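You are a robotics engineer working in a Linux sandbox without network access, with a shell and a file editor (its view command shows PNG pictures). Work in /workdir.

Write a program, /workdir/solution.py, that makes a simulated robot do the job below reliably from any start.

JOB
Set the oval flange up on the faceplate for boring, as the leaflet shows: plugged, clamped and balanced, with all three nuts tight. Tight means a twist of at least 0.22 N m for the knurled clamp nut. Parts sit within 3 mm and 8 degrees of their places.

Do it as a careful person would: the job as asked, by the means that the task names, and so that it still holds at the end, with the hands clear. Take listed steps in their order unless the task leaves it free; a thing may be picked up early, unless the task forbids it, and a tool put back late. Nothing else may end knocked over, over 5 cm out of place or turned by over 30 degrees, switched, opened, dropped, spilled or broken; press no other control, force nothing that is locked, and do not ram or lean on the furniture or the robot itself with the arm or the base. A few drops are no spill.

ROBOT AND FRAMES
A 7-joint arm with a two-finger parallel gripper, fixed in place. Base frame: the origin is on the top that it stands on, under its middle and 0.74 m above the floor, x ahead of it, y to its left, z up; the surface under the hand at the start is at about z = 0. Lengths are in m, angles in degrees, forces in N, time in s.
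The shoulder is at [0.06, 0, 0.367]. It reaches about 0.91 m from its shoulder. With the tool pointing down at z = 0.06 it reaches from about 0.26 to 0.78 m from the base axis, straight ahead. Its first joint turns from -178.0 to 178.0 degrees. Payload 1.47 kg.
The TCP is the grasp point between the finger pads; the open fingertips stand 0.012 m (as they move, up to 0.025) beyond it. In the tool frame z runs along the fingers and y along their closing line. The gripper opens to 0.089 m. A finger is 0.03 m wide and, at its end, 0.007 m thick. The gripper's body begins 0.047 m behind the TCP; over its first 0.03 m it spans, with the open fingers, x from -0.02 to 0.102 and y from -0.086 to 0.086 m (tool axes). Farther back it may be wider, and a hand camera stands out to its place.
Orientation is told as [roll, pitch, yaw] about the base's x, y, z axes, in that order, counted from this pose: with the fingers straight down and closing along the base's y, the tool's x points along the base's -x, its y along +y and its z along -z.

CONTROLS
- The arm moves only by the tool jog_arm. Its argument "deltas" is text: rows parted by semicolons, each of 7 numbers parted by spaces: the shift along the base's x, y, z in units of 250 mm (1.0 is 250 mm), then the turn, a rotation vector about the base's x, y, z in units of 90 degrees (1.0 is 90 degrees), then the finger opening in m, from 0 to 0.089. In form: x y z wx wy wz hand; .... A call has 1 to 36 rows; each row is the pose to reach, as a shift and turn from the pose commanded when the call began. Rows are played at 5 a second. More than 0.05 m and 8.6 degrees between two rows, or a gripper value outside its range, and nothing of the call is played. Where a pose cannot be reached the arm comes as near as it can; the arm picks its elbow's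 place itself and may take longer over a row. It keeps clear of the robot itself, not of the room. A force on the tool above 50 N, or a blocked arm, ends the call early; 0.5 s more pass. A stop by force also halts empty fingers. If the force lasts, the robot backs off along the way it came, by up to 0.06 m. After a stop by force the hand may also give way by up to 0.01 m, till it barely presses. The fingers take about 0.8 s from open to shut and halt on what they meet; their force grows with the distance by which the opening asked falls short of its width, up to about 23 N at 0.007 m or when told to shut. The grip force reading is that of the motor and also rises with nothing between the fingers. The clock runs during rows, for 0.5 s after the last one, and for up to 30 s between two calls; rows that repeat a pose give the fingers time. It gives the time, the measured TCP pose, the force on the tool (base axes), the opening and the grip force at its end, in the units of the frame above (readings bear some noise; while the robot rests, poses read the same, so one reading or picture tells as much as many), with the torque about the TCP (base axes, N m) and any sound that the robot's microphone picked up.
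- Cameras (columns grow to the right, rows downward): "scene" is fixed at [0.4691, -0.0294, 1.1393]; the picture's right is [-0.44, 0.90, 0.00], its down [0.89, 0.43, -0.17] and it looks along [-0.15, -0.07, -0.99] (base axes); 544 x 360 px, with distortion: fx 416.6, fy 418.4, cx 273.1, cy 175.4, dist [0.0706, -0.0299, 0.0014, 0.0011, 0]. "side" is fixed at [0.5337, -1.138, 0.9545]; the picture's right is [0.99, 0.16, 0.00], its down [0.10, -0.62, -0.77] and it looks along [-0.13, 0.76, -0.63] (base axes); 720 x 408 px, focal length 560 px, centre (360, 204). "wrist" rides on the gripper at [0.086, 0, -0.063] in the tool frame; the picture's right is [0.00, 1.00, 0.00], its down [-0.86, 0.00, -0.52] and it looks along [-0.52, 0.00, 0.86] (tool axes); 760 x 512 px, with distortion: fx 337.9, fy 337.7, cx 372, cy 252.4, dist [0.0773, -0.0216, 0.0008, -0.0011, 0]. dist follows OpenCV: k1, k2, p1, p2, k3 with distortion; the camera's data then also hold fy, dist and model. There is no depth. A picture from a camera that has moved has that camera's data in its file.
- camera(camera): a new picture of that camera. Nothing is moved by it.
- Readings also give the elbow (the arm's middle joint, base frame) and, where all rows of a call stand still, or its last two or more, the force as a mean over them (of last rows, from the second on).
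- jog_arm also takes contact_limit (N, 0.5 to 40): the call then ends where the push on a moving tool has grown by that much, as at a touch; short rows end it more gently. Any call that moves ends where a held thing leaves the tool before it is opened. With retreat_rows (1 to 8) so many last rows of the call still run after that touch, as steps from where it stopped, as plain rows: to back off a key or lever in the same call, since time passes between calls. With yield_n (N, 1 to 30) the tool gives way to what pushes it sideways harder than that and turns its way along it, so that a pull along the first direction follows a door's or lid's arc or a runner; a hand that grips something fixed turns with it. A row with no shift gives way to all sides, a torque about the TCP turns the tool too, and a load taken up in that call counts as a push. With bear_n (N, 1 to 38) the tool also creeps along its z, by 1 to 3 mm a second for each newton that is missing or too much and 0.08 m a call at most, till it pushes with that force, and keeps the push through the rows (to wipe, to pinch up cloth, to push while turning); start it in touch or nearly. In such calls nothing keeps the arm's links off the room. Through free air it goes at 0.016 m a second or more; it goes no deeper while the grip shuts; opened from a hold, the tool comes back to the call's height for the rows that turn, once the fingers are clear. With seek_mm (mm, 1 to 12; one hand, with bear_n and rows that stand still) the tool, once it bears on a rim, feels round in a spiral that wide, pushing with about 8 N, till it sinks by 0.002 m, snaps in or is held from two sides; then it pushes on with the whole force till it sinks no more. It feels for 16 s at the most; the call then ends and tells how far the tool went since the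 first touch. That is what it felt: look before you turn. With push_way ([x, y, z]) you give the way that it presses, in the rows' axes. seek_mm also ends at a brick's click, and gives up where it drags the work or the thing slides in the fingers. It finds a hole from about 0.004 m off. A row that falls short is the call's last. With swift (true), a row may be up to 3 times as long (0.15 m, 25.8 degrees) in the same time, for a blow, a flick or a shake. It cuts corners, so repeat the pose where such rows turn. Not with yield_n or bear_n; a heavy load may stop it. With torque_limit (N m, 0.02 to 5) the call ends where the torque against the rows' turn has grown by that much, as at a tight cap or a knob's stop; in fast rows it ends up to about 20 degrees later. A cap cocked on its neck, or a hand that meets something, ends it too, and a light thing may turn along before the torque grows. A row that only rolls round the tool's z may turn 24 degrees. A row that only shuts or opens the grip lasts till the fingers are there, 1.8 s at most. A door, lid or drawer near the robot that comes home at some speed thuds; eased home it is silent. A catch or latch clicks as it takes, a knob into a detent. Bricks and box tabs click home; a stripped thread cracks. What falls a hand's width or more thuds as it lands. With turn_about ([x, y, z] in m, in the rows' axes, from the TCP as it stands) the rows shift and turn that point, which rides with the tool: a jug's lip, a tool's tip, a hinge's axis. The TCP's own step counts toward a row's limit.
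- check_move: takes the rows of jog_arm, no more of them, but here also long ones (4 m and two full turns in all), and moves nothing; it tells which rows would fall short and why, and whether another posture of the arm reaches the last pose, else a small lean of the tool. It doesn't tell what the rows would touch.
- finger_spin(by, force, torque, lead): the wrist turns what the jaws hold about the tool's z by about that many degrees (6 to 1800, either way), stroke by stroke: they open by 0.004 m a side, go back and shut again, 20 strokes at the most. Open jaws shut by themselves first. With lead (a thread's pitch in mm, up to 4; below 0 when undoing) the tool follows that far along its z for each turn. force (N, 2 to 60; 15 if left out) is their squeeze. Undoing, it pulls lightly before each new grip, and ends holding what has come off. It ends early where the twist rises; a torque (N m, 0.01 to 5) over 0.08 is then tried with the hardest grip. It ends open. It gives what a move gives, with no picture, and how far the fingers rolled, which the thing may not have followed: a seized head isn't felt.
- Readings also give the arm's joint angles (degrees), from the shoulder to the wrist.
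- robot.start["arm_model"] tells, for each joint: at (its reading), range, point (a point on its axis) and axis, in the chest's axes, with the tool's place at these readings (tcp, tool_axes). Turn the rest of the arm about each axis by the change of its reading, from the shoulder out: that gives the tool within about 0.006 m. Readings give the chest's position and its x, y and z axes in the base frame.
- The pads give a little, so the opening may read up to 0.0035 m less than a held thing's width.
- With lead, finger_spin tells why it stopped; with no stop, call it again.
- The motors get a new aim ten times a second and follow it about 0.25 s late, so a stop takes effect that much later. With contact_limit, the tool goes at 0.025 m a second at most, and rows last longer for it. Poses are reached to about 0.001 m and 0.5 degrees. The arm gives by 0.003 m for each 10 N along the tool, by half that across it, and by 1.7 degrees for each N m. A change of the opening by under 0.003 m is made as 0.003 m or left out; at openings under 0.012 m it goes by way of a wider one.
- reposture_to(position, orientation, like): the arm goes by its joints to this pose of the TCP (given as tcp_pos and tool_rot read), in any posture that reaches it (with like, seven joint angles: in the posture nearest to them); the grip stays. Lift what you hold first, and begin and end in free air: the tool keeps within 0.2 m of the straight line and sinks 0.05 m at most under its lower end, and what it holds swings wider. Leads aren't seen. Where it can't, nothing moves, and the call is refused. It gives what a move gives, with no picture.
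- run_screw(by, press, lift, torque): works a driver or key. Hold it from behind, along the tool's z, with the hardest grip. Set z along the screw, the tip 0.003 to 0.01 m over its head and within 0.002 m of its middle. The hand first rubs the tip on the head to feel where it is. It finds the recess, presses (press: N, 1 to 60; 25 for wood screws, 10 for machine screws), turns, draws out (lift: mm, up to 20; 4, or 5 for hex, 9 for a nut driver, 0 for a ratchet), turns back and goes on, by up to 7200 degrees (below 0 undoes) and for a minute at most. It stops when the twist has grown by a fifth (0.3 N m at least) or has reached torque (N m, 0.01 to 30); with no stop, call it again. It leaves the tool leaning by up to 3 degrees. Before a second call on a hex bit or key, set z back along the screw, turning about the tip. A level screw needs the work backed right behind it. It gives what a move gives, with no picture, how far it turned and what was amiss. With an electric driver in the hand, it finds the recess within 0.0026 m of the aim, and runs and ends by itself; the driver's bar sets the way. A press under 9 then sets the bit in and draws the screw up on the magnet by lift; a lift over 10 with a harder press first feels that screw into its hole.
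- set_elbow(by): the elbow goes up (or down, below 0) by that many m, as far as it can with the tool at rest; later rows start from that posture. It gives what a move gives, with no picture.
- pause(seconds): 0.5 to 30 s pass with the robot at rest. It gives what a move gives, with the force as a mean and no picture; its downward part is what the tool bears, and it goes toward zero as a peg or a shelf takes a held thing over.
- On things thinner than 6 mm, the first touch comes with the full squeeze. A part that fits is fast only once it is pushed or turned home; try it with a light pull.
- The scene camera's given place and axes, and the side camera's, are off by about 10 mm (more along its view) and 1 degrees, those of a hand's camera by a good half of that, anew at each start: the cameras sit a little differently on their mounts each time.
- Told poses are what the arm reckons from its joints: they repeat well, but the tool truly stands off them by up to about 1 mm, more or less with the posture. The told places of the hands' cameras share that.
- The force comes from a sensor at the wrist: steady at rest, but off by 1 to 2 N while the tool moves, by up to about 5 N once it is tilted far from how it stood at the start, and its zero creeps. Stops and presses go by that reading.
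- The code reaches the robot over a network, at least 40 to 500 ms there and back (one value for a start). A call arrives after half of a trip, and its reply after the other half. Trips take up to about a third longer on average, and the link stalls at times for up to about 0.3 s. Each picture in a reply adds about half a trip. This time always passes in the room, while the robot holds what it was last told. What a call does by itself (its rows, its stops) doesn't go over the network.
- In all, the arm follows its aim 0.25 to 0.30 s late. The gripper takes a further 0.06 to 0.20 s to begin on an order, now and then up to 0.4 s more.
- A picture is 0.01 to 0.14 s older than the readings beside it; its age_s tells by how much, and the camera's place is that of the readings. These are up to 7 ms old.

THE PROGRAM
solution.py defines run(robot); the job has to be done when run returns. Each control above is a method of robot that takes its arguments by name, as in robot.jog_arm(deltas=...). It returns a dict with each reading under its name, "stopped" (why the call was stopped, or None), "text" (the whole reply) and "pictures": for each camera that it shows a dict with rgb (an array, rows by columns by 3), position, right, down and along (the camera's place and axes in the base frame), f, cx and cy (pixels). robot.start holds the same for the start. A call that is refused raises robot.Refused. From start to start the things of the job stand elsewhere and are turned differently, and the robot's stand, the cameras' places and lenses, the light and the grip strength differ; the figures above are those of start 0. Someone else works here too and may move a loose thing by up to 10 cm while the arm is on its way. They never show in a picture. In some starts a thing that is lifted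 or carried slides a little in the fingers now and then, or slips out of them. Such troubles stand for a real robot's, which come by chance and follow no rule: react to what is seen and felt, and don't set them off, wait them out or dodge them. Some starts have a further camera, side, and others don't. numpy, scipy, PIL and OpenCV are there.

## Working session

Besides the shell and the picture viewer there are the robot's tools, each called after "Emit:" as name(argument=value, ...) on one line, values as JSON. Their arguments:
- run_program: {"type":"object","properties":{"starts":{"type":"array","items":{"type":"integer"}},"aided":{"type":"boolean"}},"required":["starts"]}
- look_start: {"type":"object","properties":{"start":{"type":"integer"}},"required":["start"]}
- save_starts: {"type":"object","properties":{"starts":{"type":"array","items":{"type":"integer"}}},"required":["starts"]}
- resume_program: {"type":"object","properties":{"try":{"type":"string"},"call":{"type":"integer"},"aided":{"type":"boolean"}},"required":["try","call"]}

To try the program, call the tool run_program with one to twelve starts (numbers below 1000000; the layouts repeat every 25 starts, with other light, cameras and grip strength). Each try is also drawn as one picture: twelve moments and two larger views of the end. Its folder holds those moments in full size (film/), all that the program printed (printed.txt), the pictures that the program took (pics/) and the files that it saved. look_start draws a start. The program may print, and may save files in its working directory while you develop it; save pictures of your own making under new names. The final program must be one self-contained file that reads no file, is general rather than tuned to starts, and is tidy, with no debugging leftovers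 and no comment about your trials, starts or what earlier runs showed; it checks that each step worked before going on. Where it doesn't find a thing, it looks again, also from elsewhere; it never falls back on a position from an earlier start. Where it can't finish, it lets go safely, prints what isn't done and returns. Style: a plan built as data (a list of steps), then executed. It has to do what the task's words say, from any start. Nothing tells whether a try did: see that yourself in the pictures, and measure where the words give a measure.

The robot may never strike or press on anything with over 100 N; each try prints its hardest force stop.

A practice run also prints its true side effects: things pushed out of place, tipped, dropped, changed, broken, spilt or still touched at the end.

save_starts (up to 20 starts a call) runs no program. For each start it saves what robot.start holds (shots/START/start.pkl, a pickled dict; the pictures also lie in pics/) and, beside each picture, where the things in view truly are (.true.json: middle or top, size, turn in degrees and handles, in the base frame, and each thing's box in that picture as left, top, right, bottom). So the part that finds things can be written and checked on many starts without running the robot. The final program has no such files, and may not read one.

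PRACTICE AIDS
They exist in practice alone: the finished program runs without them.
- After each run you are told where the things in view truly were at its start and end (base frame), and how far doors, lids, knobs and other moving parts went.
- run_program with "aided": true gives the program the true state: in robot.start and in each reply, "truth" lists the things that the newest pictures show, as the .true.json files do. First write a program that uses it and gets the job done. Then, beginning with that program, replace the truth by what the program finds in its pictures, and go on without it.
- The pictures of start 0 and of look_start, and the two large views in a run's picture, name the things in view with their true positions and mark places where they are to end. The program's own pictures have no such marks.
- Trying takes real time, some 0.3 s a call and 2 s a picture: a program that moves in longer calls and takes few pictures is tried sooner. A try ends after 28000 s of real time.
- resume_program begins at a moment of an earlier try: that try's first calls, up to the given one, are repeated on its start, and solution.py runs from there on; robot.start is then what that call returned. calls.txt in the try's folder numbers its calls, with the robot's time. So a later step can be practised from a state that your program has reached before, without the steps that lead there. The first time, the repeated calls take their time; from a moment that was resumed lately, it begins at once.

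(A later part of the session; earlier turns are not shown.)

```bash
cd /workdir/dev; cat src/a_shapes.py src/c_hand.py src/d_arm.py
```

```text
"""Sets the oval flange up on the faceplate for boring, in the order of the leaflet.

The hand camera is calibrated on the faceplate, and the bench is surveyed. Then each step of
PLAN fetches one part, fits it and checks it. Things are found by matching their outlines and
colours to the pictures. Lengths are in m and angles in degrees, but drawings are in mm.
"""
import re
from contextlib import suppress
from dataclasses import dataclass, field
from functools import cache, cached_property
from itertools import product

import cv2
import numpy as np
from scipy.ndimage import map_coordinates, maximum_filter
from scipy.optimize import least_squares
from scipy.spatial import ConvexHull, cKDTree
from scipy.spatial.transform import Rotation

MM = 0.001


# ---------------------------------------------------------------- poses

def pose(at=(0, 0, 0), yaw=0.0, pitch=0.0):
    """A 4x4 pose: pitched about y, then turned about z, then shifted."""
    (cy, cp), (sy, sp) = np.cos(np.radians((yaw, pitch))), np.sin(np.radians((yaw, pitch)))
    return np.array([[cy * cp, -sy, cy * sp, at[0]], [sy * cp, cy, sy * sp, at[1]], [-sp, 0, cp, at[2]], [0, 0, 0, 1]])


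def nudge(six):
    """A 4x4 pose from a shift and a rotation vector in radians."""
    T = np.eye(4)
    T[:3, :3] = cv2.Rodrigues(np.array(six[3:], float))[0]
    T[:3, 3] = six[:3]
    return T


def apply(T, points):
    return np.asarray(points) @ T[:3, :3].T + T[:3, 3]


def inverse(T):
    return np.linalg.inv(T)


def heading(vector):
    return np.degrees(np.arctan2(vector[1], vector[0]))


def towards(angle):
    return np.array([np.cos(np.radians(angle)), np.sin(np.radians(angle)), 0.0])


def wrap(angle, period=360):
    return (angle + period / 2) % period - period / 2


def apart(a, b):
    """The distance between two points, seen from above."""
    return np.hypot(a[0] - b[0], a[1] - b[1])


UP = np.array([0.0, 0.0, 1.0])


# ---------------------------------------------------------------- shapes

class Solid:
    """A convex body of one colour, given by its corners."""

    def __init__(self, corners, colour=None):
        self.corners = np.asarray(corners, float) * MM
        self.colour = colour
        self.hull = ConvexHull(self.corners)
        self.planes = np.unique(self.hull.equations.round(6), axis=0)

    def blocks(self, points, eye):
        """Which of the points this body hides from the eye."""
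        normals, offsets = self.planes[:, :3].T, self.planes[:, 3]
        depth = -(points @ normals + offsets + 0.2 * MM)
        slope = (eye - points) @ normals
        cut = depth / np.where(slope == 0, 1e-12, slope)
        return np.where(slope < 0, cut, 0).max(1) < np.where(slope >= 0, cut, 1).min(1)

    def skin(self, spacing):
        """Points spread over the surface, about that far apart."""
        points = [self.corners]
        for a, b, c in self.corners[self.hull.simplices]:
            n = int(max(np.linalg.norm(b - a), np.linalg.norm(c - a), np.linalg.norm(c - b)) / spacing) + 1
            i, j = np.triu_indices(n + 1)
            points.append(a + np.outer(i / n, b - a) + np.outer(1 - j / n, c - a))
        points = np.vstack(points)
        return points[np.unique((points / spacing).round(), axis=0, return_index=True)[1]]


def circle(radius, x=0.0, count=40):
    angles = np.linspace(0, 2 * np.pi, count, endpoint=False)
    return np.c_[x + radius * np.cos(angles), radius * np.sin(angles)]


def at_height(outline, z):
    return np.c_[outline, np.full(len(outline), z)]


def lathe(colour, *rings):
    """A turned body through rings of (radius, height)."""
    return Solid(np.vstack([at_height(circle(r), z) for r, z in rings]), colour)


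def disc(colour, radius, low, high, chamfer=0.6):
    return lathe(colour, (radius - chamfer, low), (radius, low + chamfer),
                 (radius, high - chamfer), (radius - chamfer, high))


def slab(colour, outline, low, high):
    return Solid(np.vstack([at_height(outline, low), at_height(outline, high)]), colour)


def block(x, y, z, colour=None):
    return Solid([(a, b, c) for a in x for b in y for c in z], colour)


@dataclass(eq=False)
class Shape:
    """A thing as drawn: its bodies, the main one first, and its bores as (x, radius, low, high).

    A part is gripped across `width` on the band between two heights, and has a `stem` that goes
    into a hole. Its look repeats after a turn of `period` (0 if it is round), and `two_faced`
    parts have no wrong side up.
    """
    name: str
    solids: list
    bores: list = field(default_factory=list)
    width: float = 0
    band: tuple = (0, 0)
    stem: float = 0
    period: float = 0
    two_faced: bool = False

    @cached_property
    def corners(self):
        return np.vstack([solid.corners for solid in self.solids])

    @cached_property
    def height(self):
        return self.corners[:, 2].max()

    @cached_property
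    def radius(self):
        return np.hypot(*self.corners[:, :2].T).max()

    @cached_property
    def middle(self):
        return UP * self.height / 2

    @cached_property
    def heart(self):
        """The middle of what has the main body's colour."""
        corners = np.vstack([solid.corners for solid in self.solids if solid.colour == self.solids[0].colour])
        return (corners.min(0) + corners.max(0)) / 2

    @cached_property
    def bulk(self):
        return np.linalg.norm(self.corners - self.middle, axis=1).max()

    @cached_property
    def skin(self):
        spacing = np.clip(self.radius / 35, 2.5 * MM, 8 * MM)
        return np.vstack([solid.skin(spacing) for solid in self.solids])


BUSH = Shape('locating bush', [disc('copper', 13, 12, 22, 0.9), disc('copper', 9, 0, 12.5, 0.9)],
             [(0, 5.4, 1, 21)], width=26 * MM, band=(12, 22), stem=12 * MM)
BUTTON = Shape('rest button', [disc('black', 9, 12, 22), disc('black', 5, 0, 12.5, 0.9)],
               width=18 * MM, band=(12, 22), stem=12 * MM)
FLANGE = Shape('oval flange',
               [slab('steel', np.vstack([circle(15, -40), circle(25), circle(15, 40)]), 0.3, 11.7),
                disc('steel', 16, 11, 28)],
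               [(0, 9, 1, 27), (-40, 5.5, 1, 11), (40, 5.5, 1, 11)], width=32 * MM, band=(12, 28), period=180)
PLUG = Shape('locating plug', [lathe('red', (9, 22.3), (9, 40.5), (7.5, 42)),
                               lathe('steel', (2, 0), (5, 5), (5, 22.8))], width=18 * MM, band=(22, 42), stem=22 * MM)
POST = Shape('heel post', [disc('steel', 10, 12, 34), disc('steel', 5, 0, 12.5, 0.9),
                           lathe('steel', (3.5, 33.5), (3.5, 39.5), (2, 41))],
             width=20 * MM, band=(12, 34), stem=12 * MM)
STRAP = Shape('strap clamp',
              [slab('blue', [(-33, -12), (21, -12), (33, -6), (33, 6), (21, 12), (-33, 12)], 0.2, 9.8)],
              [(7, 5.6, 1, 9), (-23, 4.2, 1, 9)], width=24 * MM, band=(0, 10), period=360, two_faced=True)
LARGE_WEIGHT = Shape('large balance weight', [disc('green', 28, 0, 14)], [(0, 5.5, 1, 13)],
                     width=56 * MM, band=(0, 14), two_faced=True)
SMALL_WEIGHT = Shape('small balance weight', [disc('green', 21, 0, 14)], [(0, 5.5, 1, 13)],
                     width=42 * MM, band=(0, 14), two_faced=True)
WASHER = Shape('clamp washer', [disc('steel', 12, 0, 5, 0.4)], [(0, 5.5, 0.8, 4.2)],
               width=24 * MM, band=(0, 5), two_faced=True)
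NUT = Shape('clamp nut', [disc('brass', 15, 6, 18), disc('brass', 10, 0, 6.5)], [(0, 5.2, 1, 17)],
            width=30 * MM, band=(6, 18))
PARTS = [BUSH, BUTTON, FLANGE, PLUG, POST, STRAP, LARGE_WEIGHT, SMALL_WEIGHT, WASHER, NUT]

LOW_RACK = Shape('low rack', [block((-95, 95), (-22.5, 22.5), (0, 20), 'pine')], period=180)
TALL_RACK = Shape('tall rack', [block((-95, 95), (-22.5, 22.5), (0, 30), 'pine')], period=180)
HOLDER = Shape('washer holder', [block((-70, 70), (-21, 21), (0, 12), 'pine')], period=180)
PEGS = Shape('pegs', [slab(None, circle(4.5, x, 12), 12, 26) for x in (-48, 0, 48)])
PEG_SHOULDER = 20 * MM
SHEET = Shape('leaflet', [Solid([(x, y, z) for x in (-210, 210) for y, z in ((0, 1), (2, 1), (153, 258), (155, 258))])])
PROP = Shape('leaflet prop', [Solid([(x, y, z) for x in (-175, 175) for y, z in ((4, 0), (200, 0), (150, 240))])])
STAND = Shape('robot stand', [block((-140, 135), (-135, 210), (70, 100)), slab(None, circle(110), 0, 70),
                              slab(None, circle(75), 100, 400), slab(None, circle(40) + (-110, 150), 100, 600)])

# The faceplate's frame lies in its face, with x towards the outer bush hole. It stands in the middle of
# the bench, which has walls along two sides; these are given as planes in that frame.
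FACE_HEIGHT = 46 * MM
FACEPLATE = Shape('faceplate', [slab('steel', circle(110, count=90), -22, 0)])
BENCH_SIZE = np.array([1.3, 0.8])
WALLS = np.array([[0, -1, 0, 0.42], [1, 0, 0, 0.7]])
STUDS = [(40, 44, 49), (40, -44, 49), (-72, 0, 45)]
STUD_SHAPES = Shape('studs', [slab('steel', circle(5, count=12) + (x, y), 0, top) for x, y, top in STUDS])


def face_marks():
    """The scribed rings and the edges of the slots: points, directions across, and which are lines."""
    points, across, lines = [], [], []
    for radius in (55, 100):
        ring = circle(1, count=90)
        points += list(ring * radius)
        across += list(ring)
        lines += [True] * len(ring)
    for angle in (180, 125, -125):
        u, v = towards(angle)[:2], towards(angle + 90)[:2]
        edges = [(r * u + 5 * side * v, side * v) for r in np.linspace(39, 93, 16) for side in (1, -1)]
        edges += [(r * u + s * v, side * u) for r, side in ((36, -1), (96, 1)) for s in np.linspace(-3, 3, 5)]
        points += [point for point, _ in edges]
        across += [normal for _, normal in edges]
        lines += [False] * len(edges)
    return at_height(np.array(points), 0) * MM, at_height(np.array(across), 0), np.array(lines)


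MARKS, MARKS_ACROSS, MARK_IS_LINE = face_marks()


@dataclass(eq=False)
class Thing:
    """A shape at a place, and how well that matched the picture."""
    shape: Shape
    T: np.ndarray
    score: float = 0.0

    @cached_property
    def middle(self):
        return apply(self.T, self.shape.middle)

    @property
    def band_middle(self):
        return apply(self.T, UP * np.mean(self.shape.band) * MM)

    @property
    def skin(self):
        return apply(self.T, self.shape.skin)

    @property
    def upright(self):
        return self.T[2, 2] > 0.97

    @property
    def standing(self):
        return abs(self.T[2, 2]) > 0.97

    @property
    def landmarks(self):
        """Points just inside the main body."""
        corners = self.shape.solids[0].corners
        return apply(self.T, 0.2 * corners.mean(0) + 0.8 * corners[::len(corners) // 16 or 1])

    def holds(self, points, margin):
        """Which of the points lie within that margin of the thing's bodies, bores included."""
        points = apply(inverse(self.T), points)
        return np.any([(points @ solid.planes[:, :3].T + solid.planes[:, 3]).max(1) < margin
                       for solid in self.shape.solids], axis=0)

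    def overlaps(self, other):
        return (apart(self.middle, other.middle) < self.shape.radius + other.shape.radius + 0.02
                and max(self.holds(other.skin, -MM).mean(), other.holds(self.skin, -MM).mean()) > 0.04)

    def ousts(self, other):
        """Whether the two cannot both lie loose where they seem to."""
        return apart(self.middle, other.middle) < 0.012 or self.overlaps(other)

    def hides(self, points, eye):
        """Which of the points this thing hides from the eye."""
        rays, way = points - eye, self.middle - eye
        nearest = rays * np.clip(rays @ way / (rays * rays).sum(1), 0, 1)[:, None]
        if np.linalg.norm(nearest - way, axis=1).min() > self.shape.bulk:
            return np.zeros(len(points), bool)
        back = inverse(self.T)
        points, eye = apply(back, points), apply(back, eye)
        return np.any([solid.blocks(points, eye) for solid in self.shape.solids], axis=0)


# ---------------------------------------------------------------- the hand and its room

SHOULDER = np.array([0.06, 0.0, 0.367])
UPPER_ARM, FOREARM, FOREARM_DROOP = 0.298, 0.351, 12.75
FLIP = np.diag([-1.0, 1.0, -1.0, 1.0])
CAMERA_AT = np.array([0.086, 0.0, -0.063])
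WIDEST = 0.089
RELEASE = 0.006
BOX_MARGINS = np.array([0, 0, 0, 0, 1, 1, 3, 3, 5]) * MM


def azimuth(point):
    return heading(point - SHOULDER)


@dataclass(frozen=True, eq=False)
class Aim:
    """A pose of the tool with its closing line level; a positive pitch raises the camera's side."""
    at: np.ndarray
    yaw: float
    pitch: float = 0.0

    @staticmethod
    def of(T, near=0.0):
        """The aim nearest to a 4x4 tool pose, with its yaw counted near that one."""
        return Aim(T[:3, 3].copy(), near + wrap(heading(T[:3, 1]) - 90 - near), heading((-T[2, 2], T[2, 0])))

    @cached_property
    def T(self):
        return pose(self.at, self.yaw, self.pitch) @ FLIP

    @cached_property
    def wrist(self):
        """The middle of the arm's wrist, which is set off from the tool's axis towards the shoulder."""
        axis = self.T[:3, 2]
        back = self.at - 0.247 * axis
        side = SHOULDER + 0.25 * UP - back
        side -= (side @ axis) * axis
        return back + 0.076 * side / np.linalg.norm(side)

    @cached_property
    def stretch(self):
        return np.linalg.norm(self.wrist - SHOULDER)

    @cached_property
    def slack(self):
        """How many degrees the tool could lean further outward before the wrist risks flipping over."""
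        out, axis, reach = towards(azimuth(self.wrist)), self.T[:3, 2], self.wrist - SHOULDER
        cosine = (FOREARM ** 2 + self.stretch ** 2 - UPPER_ARM ** 2) / (2 * FOREARM * self.stretch)
        forearm = heading((reach @ out, reach[2])) - np.degrees(np.arccos(min(cosine, 1))) - FOREARM_DROOP
        aside = abs(out[0] * axis[1] - out[1] * axis[0])
        return wrap(forearm - heading((axis @ out, axis[2]))) + 25 - min(50 * aside, 30)

    @property
    def in_reach(self):
        return 0.15 < self.stretch < 0.644 and apart(self.wrist, SHOULDER) > 0.12 and self.slack > 0

    @property
    def cost(self):
        """A cost that grows with the lean, and towards the limits of the reach and of the wrist's turn."""
        spare = min(self.twist, 360 - self.twist) - abs(self.pitch * np.sin(np.radians(self.twist)))
        if not self.in_reach or spare < 15:
            return np.inf
        return (3 * np.exp((self.stretch - 0.644) / 0.015) + 3 * np.exp((0.15 - self.stretch) / 0.04)
                + 6 * np.exp(-spare / 25) + 3 * np.exp(-self.slack / 10) + (self.pitch / 35) ** 2)

    def shifted(self, shift):
        return Aim(self.at + shift, self.yaw, self.pitch)

    def backed(self, distance):
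        return self.shifted(-distance * self.T[:3, 2])

    def turn_from(self, other):
        return np.hypot(self.yaw - other.yaw, self.pitch - other.pitch)

    def among(self, others):
        return any(self.turn_from(other) < 20 and apart(self.at, other.at) < 0.03 for other in others)

    @property
    def twist(self):
        """The yaw against the way from the shoulder, 0 to 360; the wrist's end stops are at both ends."""
        return (self.yaw - azimuth(self.at)) % 360

    def wound(self):
        """The same pose, with the yaw counted as the wrist has to turn."""
        return Aim(self.at, azimuth(self.at) + self.twist, self.pitch)


def overhead(turn, reach, z, yaw, pitch=0.0):
    """An aim by its turn about the shoulder and its reach from there."""
    return Aim(SHOULDER * (1, 1, 0) + reach * towards(turn) + z * UP, yaw, pitch)


def spaced(waypoints, step, turn):
    """Poses along the waypoints after the first, at most so far and so many degrees apart."""
    aims = []
    for a, b in zip(waypoints, waypoints[1:]):
        count = int(np.ceil(max(np.linalg.norm(b.at - a.at) / step, b.turn_from(a) / turn) - 1e-6))
        aims += [Aim(a.at + (b.at - a.at) * s, a.yaw + (b.yaw - a.yaw) * s, a.pitch + (b.pitch - a.pitch) * s)
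                 for s in np.linspace(0, 1, count + 1)[1:]]
    return aims


def tip_reach(opening):
    """How far the fingertips stand beyond the TCP; they swing on links of 55 mm."""
    return np.sqrt(0.055 ** 2 - (opening / 2 - 0.009) ** 2) - 0.030


@cache
def hand_boxes(opening):
    """The hand as boxes in the tool frame, by their two corners; the fingers' boxes come first."""
    inner, tip = opening / 2 / MM, tip_reach(opening) / MM
    boxes = []
    for half_width, thickness, low, high in ((15, 7, tip - 17, tip), (15, 12.5, tip - 42, tip - 17),
                                             (17, 24, tip - 62, tip - 41)):
        boxes += [((-half_width, inner, low), (half_width, inner + thickness, high)),
                  ((-half_width, -inner - thickness, low), (half_width, -inner, high))]
    span = max(inner + 42, 62)
    boxes += [((-20, -span, -100), (20, span, -47)), ((20, -25, -140), (105, 25, -72)),
              ((-45, -55, -300), (45, 55, -77))]
    return np.array(boxes) * MM


def finger_shape(opening):
    """The fingers, their links and the gripper's body, a little swollen, as they screen the hand camera."""
    inner, tip = opening / 2 / MM, tip_reach(opening) / MM
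    solids = [block(*box.T) for box in hand_boxes(opening)[[0, 1, 2, 3, 6]] / MM + [[-1, -0.5, 0], [1, 0.5, 1.5]]]
    link = [(inner, tip - 42), (inner + 14, tip - 42), (0.5 * inner + 40, -47), (5, -47)]
    return Shape('fingers', solids + [Solid([(x, side * y, z) for x in (-18, 18) for y, z in link]) for side in (1, -1)])


def gaze(target, distance, yaw, pitch):
    """The pose from which the hand camera has the target in view above the fingers, at that distance."""
    axes = Aim(np.zeros(3), yaw, pitch).T[:3, :3]
    return Aim(target - axes @ (CAMERA_AT + distance * np.array([-0.42, 0, 0.907])), yaw, pitch).wound()


# ---------------------------------------------------------------- the arm

class Trouble(Exception):
    """A step did not go as it should and may be tried again; `lost` is where its part was last known."""

    def __init__(self, message, lost=None):
        super().__init__(message)
        self.lost = lost


class GiveUp(Exception):
    """The job cannot be finished."""


class Arm:
    """Moves the tool and takes pictures; keeps track of the commanded pose and opening."""

    def __init__(self, robot):
        self.robot = robot
        self.reading = robot.start
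        self.opening = min(robot.start['grip_width'], WIDEST)
        self.trim, self.neutral = np.eye(4), np.zeros(2)
        self.mounts = []
        self.take_bearings(self.measured)

    @property
    def width(self):
        return self.reading['grip_width']

    @property
    def measured(self):
        T = pose(self.reading['tcp_pos'])
        T[:3, :3] = Rotation.from_euler('xyz', self.reading['tool_rot'], degrees=True).as_matrix()
        return T @ FLIP

    @property
    def contorted(self):
        """Whether the elbow or the wrist has swung far out of the arm's plane."""
        joints = self.reading['joint angles']
        return abs(joints[2]) > 30 or abs(joints[4]) > 80

    def holds(self, shape):
        return -4 * MM < self.width - shape.width < 2.5 * MM

    def take_bearings(self, T):
        """Counts further moves from this pose, with the yaw wound as the wrist's joints are."""
        joints = self.reading['joint angles']
        near = 180 + azimuth(T[:3, 3]) - joints[6] - joints[4] * np.cos(np.radians(joints[5]))
        self.T, self.aim = T, Aim.of(T, near)

    def rows(self, aims, opening):
        """The poses as the text of a call; the turns run on past a half turn."""
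        rows, last = [], np.zeros(3)
        for aim in aims:
            turn = Rotation.from_matrix(aim.T[:3, :3] @ self.T[:3, :3].T).as_rotvec(degrees=True)
            if np.linalg.norm(turn - last) > 180:
                turn *= 1 - 360 / np.linalg.norm(turn)
            rows.append(' '.join(f'{value:.5f}' for value in (*(aim.at - self.T[:3, 3]) / 0.25, *turn / 90, opening)))
            last = turn
        return ';'.join(rows)

    def jog(self, aims, opening=None, **options):
        """Plays one call of rows; tells whether it ran to its end."""
        self.opening = self.opening if opening is None else float(np.clip(opening, 0, WIDEST))
        self.reading = self.robot.jog_arm(deltas=self.rows(aims, self.opening), **options)
        missed = np.linalg.norm(self.measured[:3, 3] - aims[-1].at) > 5 * MM
        if self.reading['stopped'] or missed or {'bear_n', 'yield_n'} & set(options):
            self.take_bearings(self.measured)
            return False
        self.T, self.aim = aims[-1].T, aims[-1]
        return True

    def follow(self, waypoints, opening=None, step=0.045, **options):
        """Goes through the waypoints; tells whether nothing stopped the arm."""
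        aims = spaced([self.aim] + list(waypoints), step, 8.0) + [waypoints[-1]]
        while aims:
            count = 1
            while count < min(len(aims), 36) and aims[count].turn_from(self.aim) < 130:
                count += 1
            if not self.jog(aims[:count], opening, **options):
                return False
            aims = aims[count:]
        return True

    def grip(self, opening):
        self.jog([self.aim] * 2, opening)

    def falls_short(self, waypoints):
        """Whether the robot says that it cannot follow these waypoints."""
        aims = waypoints[:-3:len(waypoints) // 30 + 1] + waypoints[-3:]
        try:
            return 'would fall short' in self.robot.check_move(deltas=self.rows(aims, self.opening))['text']
        except self.robot.Refused:
            return True

    def spin(self, **options):
        self.reading = self.robot.finger_spin(**options)
        self.opening = self.width
        self.take_bearings(self.measured)

    def straighten(self, aim):
        """Goes by the joints to this pose, with the elbow up and the wrist wound as the aim is; tells whether it did."""
        like = [azimuth(aim.at), -10, 0, 128, 0, 61 - aim.pitch, 180 - aim.twist]
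        try:
            self.reading = self.robot.reposture_to(position=aim.at.tolist(), like=like,
                                                   orientation=[0, aim.pitch, wrap(aim.yaw)])
        except self.robot.Refused:
            return False
        self.take_bearings(self.measured)
        return True

    def look(self):
        """A view from the hand camera. Its told place is steadier than the readings, so moves count from it."""
        view = View(self.robot.camera(camera='wrist')['pictures']['wrist'], self.trim, self.neutral)
        self.mounts.append(inverse(self.measured) @ view.told)
        mount = np.mean(self.mounts, axis=0)
        mount[:3, :3] = Rotation.from_matrix(mount[:3, :3]).as_matrix()
        self.take_bearings(view.told @ inverse(mount))
        view.screens = [Thing(finger_shape(self.width), self.T)]
        return view
```

```bash
cd /workdir/dev; cat src/c_room.py; cat build.sh wrap.py dbg.py t13.py t15.py
```

```text
LEVELS = (0, 0.13, 0.16, 0.2, 0.26, 0.34)


def carried(held, aim):
    """A thing that is given in the tool's frame, at this pose of the tool."""
    return Thing(held.shape, aim.T @ held.T, held.score)


def in_hand(thing, aim):
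    return Thing(thing.shape, inverse(aim.T) @ thing.T, thing.score)


class Room:
    """The things around the hand, as obstacles and as screens."""

    def __init__(self, things, walls):
        self.things, self.planes = things, np.vstack([(0, 0, 1, 0), walls])
        self.points = np.vstack([thing.skin for thing in things]).astype(np.float32)
        self.tree, self.cells = cKDTree(self.points), {}
        self.leaflet = cKDTree(np.vstack([thing.skin for thing in things if thing.shape is SHEET] + [-UP]))

    def around(self, point):
        """The obstacles' points within the fingers' range of about that point."""
        cell = tuple((point / 0.02).round())
        if cell not in self.cells:
            self.cells[cell] = self.points[self.tree.query_ball_point(0.02 * np.array(cell), 0.11)]
        return self.cells[cell]

    def clearance(self, aim, opening):
        """The least gap around the hand, up to 1 cm. It counts threefold ahead of the tips, which feel their way."""
        boxes = hand_boxes(round(opening, 4))
        centres, halves = boxes.mean(1), (boxes[:, 1] - boxes[:, 0]) / 2
        axes, at = aim.T[:3, :3].astype(np.float32), aim.at.astype(np.float32)
        normals, offsets = self.planes[:, :3].T, self.planes[:, 3]
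        gaps = (apply(aim.T, centres) @ normals + offsets - halves @ abs(axes.T @ normals)).min(1)
        gaps[:2] *= 3
        for group in (slice(0, 2), slice(2, 6), slice(6, 9)):
            if (gaps - BOX_MARGINS).min() <= 0:
                return 0.0
            points = self.around(aim.at) if group.start < 6 else self.points[(self.points - at) @ axes[:, 2] < -0.035]
            local = (points - at) @ axes
            near = local[((local > boxes[group, 0].min(0) - 0.015) & (local < boxes[group, 1].max(0) + 0.015)).all(1)]
            if len(near):
                outside = np.maximum(abs(near[:, None] - centres[group]) - halves[group], 0)
                outside[..., 2] *= 3 if group.start == 0 else 1
                gaps[group] = np.minimum(gaps[group], np.sqrt((outside * outside).sum(2).min(0)))
        forearm = aim.wrist + np.outer((0, 0.2, 0.4), SHOULDER + 0.15 * UP - aim.wrist)
        heel = apply(aim.T, (-0.076 * np.sign(aim.pitch), 0, -0.247))
        return min((gaps - BOX_MARGINS).min(), ([aim.wrist, aim.backed(0.247).at] @ normals + offsets).min() - 0.08,
                   self.leaflet.query(forearm, distance_upper_bound=0.1)[0].min() - 0.08,
                   self.tree.query(heel, distance_upper_bound=0.08)[0] - 0.06 if abs(aim.pitch) > 35 else 1, 0.01)

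    def gap(self, thing):
        """The least gap between a thing and the obstacles, up to 1 cm."""
        return min(self.tree.query(thing.skin[::2], distance_upper_bound=0.01)[0].min(), 0.01)

    def hidden(self, points, aim):
        """The share of the points that the hand camera cannot see from this pose of the tool."""
        eye = apply(aim.T, CAMERA_AT)
        return np.any([thing.hides(points, eye) for thing in self.things], axis=0).mean()

    def passes(self, aims, opening, held, margin):
        """Whether the hand, with what it holds, keeps that margin and its reach at all these poses."""
        return all(aim.in_reach and self.clearance(aim, opening) >= margin
                   and (held is None or self.gap(carried(held, aim)) >= margin) for aim in aims)

    def route(self, start, goal, opening, held):
        """The lowest clear way between two poses in free air, or None."""
        count = int(max(np.linalg.norm(goal.at - start.at) / 0.035, goal.turn_from(start) / 7)) + 2
        shares = np.linspace(0, 1, count + 1)
        turns, radii, slope, twists, pitches = np.linspace(
            *[(azimuth(end.at), apart(end.at, SHOULDER), end.at[2], end.yaw - azimuth(end.at), end.pitch)
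              for end in (start, goal)], count + 1).T
        bow = np.minimum(1, 3 * np.minimum(shares, 1 - shares))
        tracks = [np.linspace(start.at, goal.at, count + 1)]
        tracks += [SHOULDER + np.array([r * towards(turn) for r, turn in zip(reach, turns)])
                   for reach in (radii, radii + (0.36 - radii) * bow)]
        margin = 0.8 * min(min(self.clearance(end, opening), self.gap(carried(held, end)) if held else 1)
                           for end in (start, goal))
        for margin, height, lean, rise, track in product((margin, min(margin, 2.5 * MM)), LEVELS, (1, 1 - bow), (1, bow), tracks):
            places = np.c_[track[:, :2], slope + rise * np.maximum(height - slope, 0)]
            way = [Aim(at, azimuth(at) + twist, pitch) for at, twist, pitch in zip(places, twists, pitches * lean)]
            way = spaced([start] + way + [goal], 0.044, 8) or [goal]
            probes = way[::-3] + spaced([start] + way, 0.02, 8)
            if min(apart(at, SHOULDER) for at in places) > 0.09 and self.passes(probes, opening, held, margin):
                return way
        return None

    def vantages(self, target, count):
        """Poses from which the hand camera sees the bench around a place, each from another side."""
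        around = target + at_height(circle(0.05, count=8), 0.012)
        aims = [gaze(target, distance, azimuth(target) + twist, pitch) for distance, twist, pitch in
                product((0.26, 0.33), range(60, 301, 30), (-20, -5, 10, 25, 40))]
        costs = {aim: aim.cost - (aim.pitch / 35) ** 2 + ((aim.pitch - 15) / 30) ** 2 + 4 * aim.at[2]
                 + 4 * self.hidden(around, aim) for aim in aims if aim.at[2] > 0.14 and self.passes([aim], 0, None, 0.009)}
        chosen = []
        for aim in sorted(costs, key=costs.get):
            eye = apply(aim.T, CAMERA_AT)
            if len(chosen) < count and all(apart(eye, apply(other.T, CAMERA_AT)) > 0.09 for other in chosen):
                chosen.append(aim)
        return sorted(chosen, key=lambda aim: aim.twist)


# ---------------------------------------------------------------- grasps

PITCHES = (0, 10, -10, 20, -20, 30, -30, 38, -38, 45, -45, 52)
APPROACH = 0.085
ABOVE = 0.012


@dataclass
class Seat:
    """Where a part is to go, and how far it slides straight down to get there.

    On the bench it may face any way, unless it lies. A nut on its stud has to be on the tool's axis.
    """
    thing: Thing
    slides: float
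    on_bench: bool = False

    @property
    def hover(self):
        return UP * (self.slides + ABOVE)

    @property
    def drops(self):
        """The heights from which the part may be let go: once it is guided, or when it is to lie anyway."""
        guided = self.slides > 0.01 and not self.on_bench and self.thing.shape is not NUT
        most = min(self.slides - 6.5 * MM, 0.013) if guided or not self.thing.upright else MM
        return np.arange(0, most, 2.5 * MM)

    def poses(self, held):
        """The poses of the tool, its closing line level, that put the held part on the seat."""
        shape, T = self.thing.shape, self.thing.T
        if shape is NUT and not self.on_bench and (held.T[2, 2] > -0.9985 or abs(held.middle[0]) > 2 * MM):
            return []
        flips = [np.eye(4), pose(UP * shape.height, 180, 180)][:1 + shape.two_faced]
        turns = np.arange(0, 360, 15 if self.on_bench or not shape.period else shape.period)
        if not self.thing.upright:
            turns = (0, -10, 10)
        aims = []
        for flip in flips:
            tool = flip @ inverse(held.T)
            spins = [0] if shape.period else [side - heading(tool[:3, 1]) for side in (90, 270)[:2 - self.thing.upright]]
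            for spin, turn in product(spins, turns):
                there = pose(self.thing.middle, turn) @ pose(-self.thing.middle) @ T @ pose(yaw=spin) @ tool
                aim = Aim.of(there)
                if abs(there[2, 1]) < 0.1 and abs(aim.pitch) < 56:
                    aims.append(aim.wound())
        return aims


def squeeze_cost(gap):
    return np.inf if gap < 0.7 * MM else max(0, 5 * MM / gap - 1)


def placing(room, seat, held, yaw, shunned=()):
    """The cheapest clear way to seat the held part: its cost, the tool's pose, and how far above that it lets go."""
    best = (np.inf, None, 0)
    opening = held.shape.width + RELEASE
    options = [(aim.cost + abs(aim.yaw - yaw) / 300 + 500 * drop, aim, drop)
               for aim, drop in product(seat.poses(held), seat.drops) if not aim.among(shunned)]
    for cost, aim, drop in sorted(options, key=lambda option: option[0]):
        if cost > best[0] - 0.3 or cost == np.inf:
            break
        low = aim.shifted(UP * drop)
        cost += squeeze_cost(room.clearance(low, opening))
        free = [low.shifted(seat.hover * share) for share in (0.3, 0.6, 1)] + [low.backed(0.03), low.backed(0.06)]
        if cost < best[0] and room.passes(free, opening, None, 0.7 * MM):
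            best = (cost, aim, drop)
    return best


@cache
def grips(band, slant):
    """Places for the middle of a part's band on the pads, as (cost, across, depth from the fingertips).

    `slant` is the angle between the part's axis and the fingers.
    """
    length = band[1] - band[0]
    along, across = np.outer(towards(slant)[:2], np.linspace(-0.5, 0.5, 21) * length)
    usual = max(length / 2 - 1.5, 3.5)
    options = []
    for offset, depth in product((0, 3, -3, 6, -6, 9, -9), {usual + 3, usual, max(usual - 2.5, 1), 1, -2}):
        touch = ((abs(offset + across) < 14) & (along < depth)).mean() * length
        bite = depth - along.min()
        if touch > 3.4 and bite > 3:
            options.append((1.5 * (min(length, 10) / touch) ** 2 + (offset / 7) ** 2 + 0.15 * abs(depth - usual) + 4 / bite,
                            offset * MM, depth * MM))
    return options


def grasps(thing):
    """The poses of the tool in which the fingers close on the thing, each with a cost; cheapest first."""
    shape = thing.shape
    centre = thing.band_middle
    if shape.period and abs(thing.T[2, 2]) < 0.7:
        yaws = []
    elif shape is STRAP or not thing.standing:
        yaws = heading(thing.T[:3, 0 if shape is STRAP else 2]) + np.array([0, 180])
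    else:
        yaws = np.arange(0, 360, 10)
    options = []
    for yaw, pitch in product(yaws, PITCHES):
        axes = Aim(centre, yaw, pitch).T[:3, :3]
        plain = Aim(centre - axes[:, 2] * tip_reach(shape.width), yaw, pitch).wound()
        axis, strain = axes.T @ thing.T[:3, 2], plain.cost
        options += [(cost + strain, plain, axes @ (-offset, 0, depth))
                    for cost, offset, depth in grips(shape.band, round(heading((axis[2], axis[0])))) if strain < np.inf]
    for cost, plain, shift in sorted(options, key=lambda option: option[0]):
        yield cost, plain.shifted(shift)


def handlings(parts):
    """Ways to go on with one of the parts, as (cost, part, stance on the bench or None for the seat).

    A fallen part may have to be laid down first so that it can be righted.
    """
    for cost, stance in ((0, None), (8, UPRIGHT)):
        yield from ((cost, part, stance) for part in parts if part.upright or not part.standing)
    yield from ((14, part, TOPPLING if part.standing else LYING) for part in parts if not part.upright)


def way_out(room, thing, aim):
    """Waypoints that lift the thing off what it stands in, and then clear: up, back, or from under an overhang."""
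    held, foot = in_hand(thing, aim), thing.skin[:, 2].min()
    core = apply(thing.T, (7 * MM * (thing.shape is STRAP), 0, 0))
    inside = room.points[np.hypot(*(room.points - core)[:, :2].T) < 6 * MM, 2]
    free = aim.shifted(UP * (np.max(inside[inside < foot + 0.055], initial=foot) - foot + 4 * MM))
    ways = [[free, free.backed(APPROACH)], [free, free.shifted(UP * 0.05)],
            [free, free.backed(0.05), free.backed(0.05).shifted(UP * 0.025)]]
    for turn in range(0, 360, 45):
        aside = free.shifted(0.014 * towards(aim.yaw + turn))
        ways.append([free, aside, aside.shifted(UP * 0.05)])
    best = (MM, None)
    for way in ways:
        aims = spaced(way, 0.01, 10)
        if room.passes([free] + aims, thing.shape.width, None, 0.5 * MM):
            gap = min(room.gap(carried(held, step)) for step in aims)
            best = max(best, (gap, way), key=lambda option: option[0])
        if best[0] > 3.5 * MM:
            break
    return best[1]


@dataclass
class Grasp:
    """A way to take a thing: the tool's pose and opening, and the way out."""
    cost: float
    thing: Thing
    aim: Aim
    opening: float
    way_out: list

    @property
    def hover(self):
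        return self.aim.backed(0.045 / np.cos(np.radians(min(abs(self.aim.pitch), 45))))


def plan_grasp(room, thing, seat, limit, shunned):
    """The best way below a cost limit to take the thing so that it can go on the seat, or None."""
    best, placings, width, dead_ends = None, {}, thing.shape.width, 0
    for cost, aim in grasps(thing):
        if cost > limit or dead_ends > 20:
            break
        if aim.among(shunned):
            continue
        held = in_hand(thing, aim)
        key = (*(held.T[:3, 3] / MM).round(), *(50 * held.T[:3, 2]).round(), *(50 * held.T[:3, 0] * bool(thing.shape.period)).round())
        if placings.get(key, 0) + cost > limit:
            continue
        tight, opening = min((squeeze_cost(room.clearance(aim, width + slack)) + extra, width + slack)
                             for slack, extra in ((0.012, 0), (0.006, 1)))
        if cost + tight > limit:
            continue
        if key not in placings:
            placings[key] = placing(room, seat, held, aim.yaw)[0]
        grasp = Grasp(cost + tight + placings[key], thing, aim, opening, [])
        if grasp.cost < limit:
            grasp.cost += 8 * room.hidden(apply(thing.T, thing.shape.solids[0].corners[::10]), grasp.hover) ** 2
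        if (grasp.cost < limit and room.passes([aim], width, None, 0.7 * MM)
                and room.passes(spaced([aim, aim.backed(APPROACH)], 0.02, 10), opening, None, 0.7 * MM)):
            grasp.way_out = way_out(room, thing, aim)
            if grasp.way_out:
                best, limit = grasp, grasp.cost - 0.5
            else:
                dead_ends += 1
    return best


def plan_push(room, thing, shunned):
    """A stroke of the shut fingers that sweeps the thing into the open or tips it over, as its two ends; or None."""
    crowded, skin, options = Room(room.things + [thing], room.planes[1:]), thing.skin, []
    on_edge = not thing.standing and thing.shape.height < 2 * thing.shape.radius
    for turn in range(0, 360, 20):
        way = towards(turn)
        gaps = [room.tree.query(skin[::4] + s * way + 3 * MM * UP)[0].min() for s in (0.012, 0.025, 0.04)]
        gain = 100 * np.minimum(gaps, 0.025).sum() + 4 * on_edge * abs(way @ thing.T[:3, 2])
        for depth, side, pitch in product((4 * MM, 9 * MM), (90, 270, 0, 180), (0, 25, -25, 45)):
            edge = apply(Aim(np.zeros(3), turn + side, pitch).T, (-0.015 * np.sign(pitch), 0, tip_reach(0)))
            aim = Aim(np.r_[thing.middle[:2], skin[:, 2].max() - depth] - edge, turn + side, pitch).wound()
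            options.append((aim.cost - gain + 100 * depth, aim, way))
    for cost, aim, way in sorted(options, key=lambda option: option[0]):
        starts = (aim.shifted(-s * way) for s in np.arange(0.008, 0.07, 0.004))
        start = next((start for start in starts if crowded.clearance(start, 0) > 3 * MM), None)
        if cost < np.inf and start and not start.among(shunned):
            end = aim.shifted(0.02 * way)
            if (crowded.passes(spaced([start, start.backed(APPROACH)], 0.02, 10), 0, None, 2 * MM)
                    and room.passes(spaced([start, end, end.backed(0.06)], 0.01, 10), 0, None, MM)):
                return start, end
    return None


#!/bin/bash
cd /workdir/dev; cat src/*.py > sol.py
if [ -n "$1" ]; then cat sol.py "$@" > ../solution.py; else cp sol.py ../solution.py; fi
def _d(x):
    if isinstance(x, Aim): return 'Aim(%s y%.0f tw%.0f p%.1f)' % (_f(x.at * 1000), x.yaw, x.twist, x.pitch)
    if isinstance(x, Thing): return '%s(%s z%s y%.0f s%.2f)' % (x.shape.name.split()[-1], _f(x.middle * 1000), np.round(x.T[:3, 2], 2).tolist(), heading(x.T[:3, 0]), x.score)
    if isinstance(x, Grasp): return 'Grasp(%.1f %s %s o%.0f)' % (x.cost, _d(x.thing), _d(x.aim), x.opening * 1000)
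    if isinstance(x, Step): return x.what
    if isinstance(x, Seat): return 'seat' + ('B' if x.on_bench else '')
    if isinstance(x, (float, np.floating)): return '%.1fmm' % (x * 1000)
    if isinstance(x, np.ndarray): return _f(x * 1000)
    if isinstance(x, (View, list, Search)): return ''
    if isinstance(x, tuple): return ' '.join(map(_d, x))
    if isinstance(x, Shape): return x.name
    return str(x)
def _wrap(cls, name, after=None):
    f = getattr(cls, name)
    def g(self, *a):
        t0 = time.process_time()
        try: r = f(self, *a)
        except Exception as e:
            log('!', name, *map(_d, a), type(e).__name__, e); raise
        log('>', name, *map(_d, a), '=', _d(r), after(self, *a) if after else '', 'cpu%.0f' % (time.process_time() - t0) if time.process_time() - t0 > 2 else '')
        return r
    setattr(cls, name, g)
for _n in ('choose', 'push', 'recognise', 'line_up', 'lower', 'feel_in', 'put_down', 'screw_down', 'recover', 'do', 'comb', 'search', 'survey'):
    _wrap(Job, _n)
_wrap(Job, 'fetch', lambda s, *a: _d(s.held))
_wrap(Job, 'measure_hold', lambda s, *a: _d(s.held))
_wrap(Job, 'check'); _wrap(Job, 'is_over')
_inspect = inspect
def inspect(thing, views):
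    r = _inspect(thing, views); log('> inspect', len(views), 'off', (r.middle - thing.middle) * 1000, 'tilt%.0f' % np.degrees(np.arccos(min(r.T[2, 2], 1))), 's%.2f' % r.score); return r
import fcntl, random
_survey_cal = calibrate
_lock = []
def calibrate(*a):
    if not _lock:
        _lock.append(open('/tmp/heavy%d.lock' % random.SystemRandom().randrange(3), 'w')); fcntl.flock(_lock[0], fcntl.LOCK_EX)
    return _survey_cal(*a)
_comb = Job.comb
def _comb2(self, sides):
    if _lock and not _lock[0].closed: _lock[0].close()
    return _comb(self, sides)
Job.comb = _comb2
_wrap(Bench, 'update', lambda s, *a: ' '.join('%s%.0f%s' % (t.shape.name.split()[-1][:3], t.score * 100, '' if t.upright else '*') for t in s.loose) + ' lacking ' + str([x.name for x in s.lacking()]))
_run = run
def run(robot):
    spy = Spy(robot)
    try: _run(spy)
    except Exception:
        log(traceback.format_exc()); print('CRASH', traceback.format_exc()[-300:])
    import resource
    log('END real', time.time() - spy.t0, 'cpu', time.process_time(), 'rss', resource.getrusage(0).ru_maxrss // 1000, spy.real)
_ST = []
def _dump(job, tag):
    b = job.bench; pk = lambda t: (t.shape.name, t.T, t.score)
    _ST.append(dict(tag=tag, pic=job.robot.pic, T=job.arm.T, yaw=job.arm.aim.yaw, width=job.arm.width, held=job.held and pk(job.held), trim=job.arm.trim, neutral=job.arm.neutral, plate=b.plate,
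        bare=b.bare, furniture=[pk(t) for t in b.furniture], loose=[pk(t) for t in b.loose], fitted=[PLAN.index(s) for s in b.fitted]))
    pickle.dump(_ST, open('states.pkl', 'wb'))
_look = Job.look
def _look2(self):
    v = _look(self); _dump(self, 'look'); return v
Job.look = _look2
_do = Job.choose
def _guard(self, step):
    if time.time() - self.robot.t0 > 4500 or time.process_time() > 900: raise GiveUp('WATCHDOG')
    return _do(self, step)
Job.choose = _guard
import signal
def _alarm(*a): raise GiveUp('WATCHDOG alarm')
try: signal.signal(signal.SIGALRM, _alarm); signal.alarm(5400)
except Exception as e: log('no alarm', e)


# ---- debug
import pickle, os, time, traceback
_LOG = open('log.txt', 'w')
def _f(x):
    if isinstance(x, (float, np.floating)): return '%.2f' % x if abs(x) > 0.1 else '%.3f' % x
    if isinstance(x, np.ndarray): return '[' + ' '.join('%.1f' % v for v in x.ravel()) + ']'
    return str(x)
def log(*a): print(*map(_f, a), file=_LOG, flush=True)
class Spy:
    def __init__(s, r): s.r = r; s.start = r.start; s.Refused = r.Refused; s.n = 0; s.pic = 0; s.real = {}; s.t0 = time.time()
    def __getattr__(s, name):
        def call(**k):
            t0 = time.time()
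            try: out = getattr(s.r, name)(**k)
            except Exception as e: log('  #', s.n, name, 'REFUSED', e); raise
            s.n += 1; s.real[name] = s.real.get(name, 0) + time.time() - t0
            opt = {a: b for a, b in k.items() if a not in ('deltas', 'position', 'orientation', 'like', 'camera')}
            if name == 'camera': s.pic += 1; log('  #', s.n, 'pic', s.pic)
            elif name == 'check_move': log('  #', s.n, name, out['text'][:150])
            else:
                head = ' | '.join(l for l in out['text'].split('\n') if l.split(':')[0] not in ('time_s', 'tcp_pos', 'tool_rot', 'ft_force', 'torque', 'grip_width', 'gripper_force', 'joint angles', 'elbow', 'chest position', 'chest axes'))
                log('  #', s.n, name[:3], k.get('deltas', '').count(';') + 1, opt or '', 't%.0f' % out['time_s'], np.array(out['tcp_pos']) * 1000, 'F', np.array(out['ft_force']), 'w%.1f' % (out['grip_width'] * 1000), 'q', *['%.0f' % q for q in out['joint angles']], 'Tz%.2f' % out['torque'][2], head)
            return out
        return call
from tr import *
import time,sys
for i in map(int,sys.argv[1:]):
    V=views(i); t0=time.time(); B=Bench(CAL[i][1],V); T=truth(i); C=B.loose
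    print(i,'t',round(time.time()-t0),[(f.shape.name[:4],round(f.score,2)) for f in B.furniture[5:] if f.score],len(C),len(B.bare),' | '.join(s.name.split()[-1][:4]+' '+' '.join('%d%s'%(100*c.score,'' if s is NUT or any(x is s and np.linalg.norm(t['centre']-c.middle)<.005 for x,t in T) else '?') for c in C if c.shape is s) for s in PARTS),
    'missed',[(s.name,t['centre'],[(c.middle.round(3),c.T[2,2].round(2)) for c in C if c.shape is s and apart(t['centre'],c.middle)<.05]) for s,t in T if not any(c.shape is s and apart(t['centre'],c.middle)<.004 for c in C)])
    pickle.dump((B.plate,[(t.shape.name,t.T) for t in B.furniture],[(t.shape.name,t.T,t.score) for t in B.loose],B.bare),open(f'bench{i%25}.pkl','wb'))
import resource; print('rss',resource.getrusage(0).ru_maxrss//1000)
from tr import *
import time,sys
SH={s.name:s for s in list(globals().values()) if isinstance(s,Shape)}
def bench(i):
    p,f,l,bare=pickle.load(open(f'bench{i}.pkl','rb')); B=Bench.__new__(Bench); B.plate=p; B.bare=bare[(abs(apply(inverse(p),bare)[:,:2])<BENCH_SIZE/2-0.11).all(1)]; B.fitted={}; B.missed=[]
    B.furniture=[Thing(SH[n],T) for n,T in f]; B.loose=[Thing(SH[n],T,s) for n,T,s in l if s>.5]; return B
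def job(i):
    J=Job.__new__(Job); J.bench=bench(i); J.shunned=[]; J.held=None; return J
if __name__=='__main__':
  for i in map(int,sys.argv[1:]):
    J=job(i); B=J.bench; at=gaze(B.plate[:3,3],.25,azimuth(B.plate[:3,3])+300,0); out=[]; t0=time.time()
    for step in PLAN:
      for k in range(3):
        seat=B.seat(step); t1=time.time()
        g=J.choose(step)
        if g is None:
            L=[t for t in B.loose if t.shape is step.shape]
            out.append(f'{step.what} NONE{[t.middle.round(3) for t in L]}')
            if L: B.loose.remove(L[0])
            break
        t=g.thing; r1=B.room().route(at,g.aim.backed(APPROACH),g.opening,None); B.loose.remove(t)
        held=in_hand(t,g.aim); c,a,d=placing(B.room(),seat,held,g.aim.yaw); spare=''
        if a is None:
            for stance in (UPRIGHT,LYING,TOPPLING):
                seat=B.spare_seat(t,stance); c,a,d=placing(B.room(),seat,held,g.aim.yaw)
                if a: break
            spare='>B'; th=carried(held,a); B.loose.append(resting(t.shape,stance,0,th.middle,heading(th.T[:3,1])-90 if stance==UPRIGHT else heading(th.T[:3,2])))
        r2=B.room().route(g.way_out[-1],a.shifted(seat.hover),t.shape.width,held); at=a.backed(.06)
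        out.append('%s%s %.0f p%d%s%s%s'%(step.what.split()[-1][:3],spare,g.cost,g.aim.pitch,'' if r1 else ' R1!','' if r2 else ' R2!',' T%.0f'%(time.time()-t1) if time.time()-t1>3 else ''))
        if not spare: break
      B.fitted[step]=B.seat(step).thing
    print(i,'t%.0f'%(time.time()-t0),'|'.join(out),flush=True)
```

```bash
cd /workdir/dev; ./build.sh dbg.py wrap.py; (python t13.py 25 26 27 28 29 30 > o1.txt 2>&1 &  python t13.py 31 32 33 34 35 36 > o2.txt 2>&1; wait); cat o1.txt o2.txt | cut -c1-420
```

```text
25 t 25 [('tall', 0.82), ('low ', 0.78), ('wash', 0.7)] 19 794 bush 79 74 | butt 81 78 | flan 80 | plug 75 74 | post 69 68 | clam 90 90 | weig 96 | weig 94 | wash 86 85 84 | nut 91 90 90 missed []
26 t 23 [('low ', 0.88), ('tall', 0.84), ('wash', 0.8)] 19 761 bush 89 79 | butt 86 82 | flan 85 | plug 78 78 | post 78 75 | clam 91 91 | weig 96 | weig 95 | wash 87 87 83 | nut 93 89 88 missed []
27 t 21 [('tall', 0.86), ('wash', 0.73), ('low ', 0.63)] 19 740 bush 85 76 | butt 82 79 | flan 82 | plug 83 82 | post 69 68 | clam 93 91 | weig 97 | weig 96 | wash 87 87 83 | nut 93 90 88 missed []
28 t 20 [('low ', 0.91), ('wash', 0.89), ('tall', 0.85)] 19 768 bush 85 85 | butt 84 80 | flan 83 | plug 78 75 | post 71 71 | clam 93 92 | weig 97 | weig 96 | wash 88 86 86 | nut 91 91 88 missed []
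29 t 37 [('tall', 0.7), ('low ', 0.7), ('wash', 0.62)] 19 754 bush 71 70 | butt 78 61 | flan 77 | plug 77 75 | post 64 64 | clam 90 81 | weig 94 | weig 92 | wash 82 82 80 | nut 87 83 82 missed []
30 t 14 [('wash', 0.85), ('tall', 0.81)] 19 915 bush 85 78 | butt 85 67 | flan 85 | plug 85 81 | post 74 72 | clam 93 93 | weig 97 | weig 96 | wash 87 83 83 | nut 91 90 81 missed []
rss 476
31 t 26 [('tall', 0.84), ('low ', 0.8), ('wash', 0.73)] 19 801 bush 85 81 | butt 82 80 | flan 83 | plug 80 80 | post 78 75 | clam 89 84 | weig 96 | weig 96 | wash 87 86 86 | nut 93 92 92 missed []
32 t 41 [('low ', 0.9), ('tall', 0.88), ('wash', 0.78)] 19 868 bush 87 87 | butt 88 86 | flan 84 | plug 79 76 | post 72 70 | clam 93 92 | weig 96 | weig 96 | wash 86 85 84 | nut 94 93 88 missed []
33 t 21 [('tall', 0.84), ('wash', 0.84), ('low ', 0.78)] 19 881 bush 88 84 | butt 84 82 | flan 84 | plug 84 82 | post 79 75 | clam 94 91 | weig 97 | weig 96 | wash 89 88 87 | nut 93 92 82 missed []
34 t 21 [('low ', 0.9), ('tall', 0.82), ('wash', 0.77)] 19 777 bush 88 84 | butt 83 74 | flan 81 | plug 76 74 | post 79 73 | clam 93 92 | weig 97 | weig 96 | wash 88 87 83 | nut 93 90 90 missed []
35 t 15 [('tall', 0.87), ('low ', 0.82), ('wash', 0.78)] 19 833 bush 80 78 | butt 87 83 | flan 81 | plug 82 81 | post 80 76 | clam 93 91 | weig 96 | weig 96 | wash 85 85 82 | nut 92 90 90 missed []
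36 t 14 [('tall', 0.82), ('wash', 0.8), ('low ', 0.75)] 19 839 bush 87 77 | butt 83 82 | flan 77 | plug 82 80 | post 72 69 | clam 91 91 | weig 96 | weig 96 | wash 86 86 84 | nut 93 92 90 missed []
rss 480
```

```bash
cd /workdir/dev; (python t15.py 0 1 2 3 4 5 > o1.txt 2>&1 &  python t15.py 6 7 8 9 10 11 > o2.txt 2>&1; wait); cat o1.txt o2.txt | cut -c1-330
```

```text
0 t19 bus 3 p0|bus 4 p0|but 4 p0|but 4 p0|fla 2 p-10|plu 2 p-10|plu 2 p-10|pos 1 p0|pos 2 p0|str 4 p0|str 3 p0|wei 2 p0|wei 2 p0|was 4 p10|was 3 p0|was 4 p0|nut 2 p0|nut 2 p0|nut 2 p0
1 t29 bus 3 p0|bus 5 p-10 T3|but 3 p0|but 4 p0|fla 3 p0 T3|plu 2 p0|plu 1 p0|pos 1 p0|pos 1 p0|str 4 p0|str 3 p0|wei 2 p0|wei 1 p0|was 3 p0|was 3 p10|was 7 p10 T5|nut 2 p0|nut>B 4 p20 T4|nut 2 p0|nut>B 6 p30|nut 2 p0
2 t23 bus 3 p0|bus 11 p-30|but 3 p0|but 3 p0|fla 1 p0|plu 1 p0|plu 1 p0|pos 2 p-10|pos 1 p0|str 4 p0|str 4 p0|wei 2 p0|wei 2 p0|was 3 p0|was 3 p10|was 5 p10 T4|nut 2 p0|nut 2 p0|nut>B 3 p20|nut 2 p0
3 t17 bus 3 p0|bus 3 p0|but 3 p0|but 3 p0|fla 1 p0|plu 1 p0|plu 1 p0|pos 1 p0|pos 1 p0|str 5 p0|str 3 p0|wei 3 p10|wei 9 p38|was 3 p0|was 3 p10|was 4 p0|nut 2 p0|nut 2 p0|nut>B 5 p30|nut 2 p0
4 t36 bus 3 p0|bus 3 p0|but 3 p0|but 4 p0 T4|fla 2 p0|plu 1 p0|plu 1 p0|pos 2 p-10 T3|pos 1 p0|str 4 p0|str 4 p0|wei 2 p0|wei 2 p0|was 3 p0|was 3 p0|was 4 p0 T3|nut 2 p0 T5|nut>B 3 p20 T4|nut 2 p0|nut>B 4 p20|nut 2 p0
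5 t47 bus 3 p0|bus 7 p-20 T5|but 4 p0|but 5 p-10 T9|fla 2 p-10|plu 1 p0|plu 1 p0|pos 1 p0|pos 4 p-10|str 3 p0|str 4 p0|wei 4 p10|wei 2 p0|was 3 p0|was 3 p0|was 4 p0 T3|nut 2 p0|nut>B 3 p-20 T7|nut 2 p0 T4|nut>B 3 p20 T5|nut 3 p0
6 t32 bus 5 p-10 T3|bus 6 p-10 T4|but 4 p0|but 4 p0|fla 1 p0|plu 3 p-10|plu 1 p0|pos 1 p0|pos 3 p-10|str 4 p0|str 4 p0|wei 8 p20 T6|wei 2 p0|was 3 p0|was 3 p0|was 4 p0|nut 2 p0|nut 2 p0|nut 2 p0
7 t18 bus 4 p0|bus 3 p0|but 4 p0|but 4 p0|fla 1 p0|plu 1 p0|plu 1 p0|pos 1 p0|pos>B 2 p0|pos 11 p-45|str 4 p0|str 4 p0|wei 2 p0|wei 4 p10|was 3 p10|was 3 p10|was 4 p0|nut 2 p0|nut 2 p0|nut 2 p0
8 t17 bus 3 p0|bus 3 p0|but 3 p0|but 4 p0 T4|fla 1 p0|plu 1 p0|plu 1 p0|pos 2 p0|pos 2 p0|str 3 p0|str 8 p-10|wei 2 p0|wei 2 p0|was 3 p0|was 3 p0|was 4 p0|nut 2 p0|nut 2 p0|nut 2 p0
9 t24 bus 3 p0|bus 3 p0|but 5 p0|but 6 p0 T4|fla 1 p-10|plu 2 p-10|plu 3 p-10 T5|pos 1 p0|pos 1 p0|str 3 p0|str 7 p0|wei 2 p0|wei 8 p30|was 3 p0|was 3 p0|was 4 p0|nut 2 p0|nut 4 p0|nut 2 p0
10 t25 bus 3 p0|bus 3 p0|but 3 p0|but 3 p0|fla 1 p0|plu 1 p0|plu 1 p0|pos 1 p0|pos 1 p0|str 4 p0|str 4 p0|wei 1 p0|wei 2 p0|was 3 p0|was 3 p10|was 6 p10 T4|nut 2 p0|nut>B 7 p38 T3|nut 2 p0|nut>B 5 p30|nut 2 p0
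11 t25 bus 3 p0|bus 11 p-30 T3|but 3 p0|but 6 p0 T3|fla 1 p0|plu 1 p0|plu 1 p0|pos 2 p0|pos 1 p0|str 4 p0|str 3 p0|wei 2 p0|wei 5 p20|was 3 p10|was 4 p10|was 8 p20 T4|nut 2 p0|nut 2 p0|nut 2 p0
```

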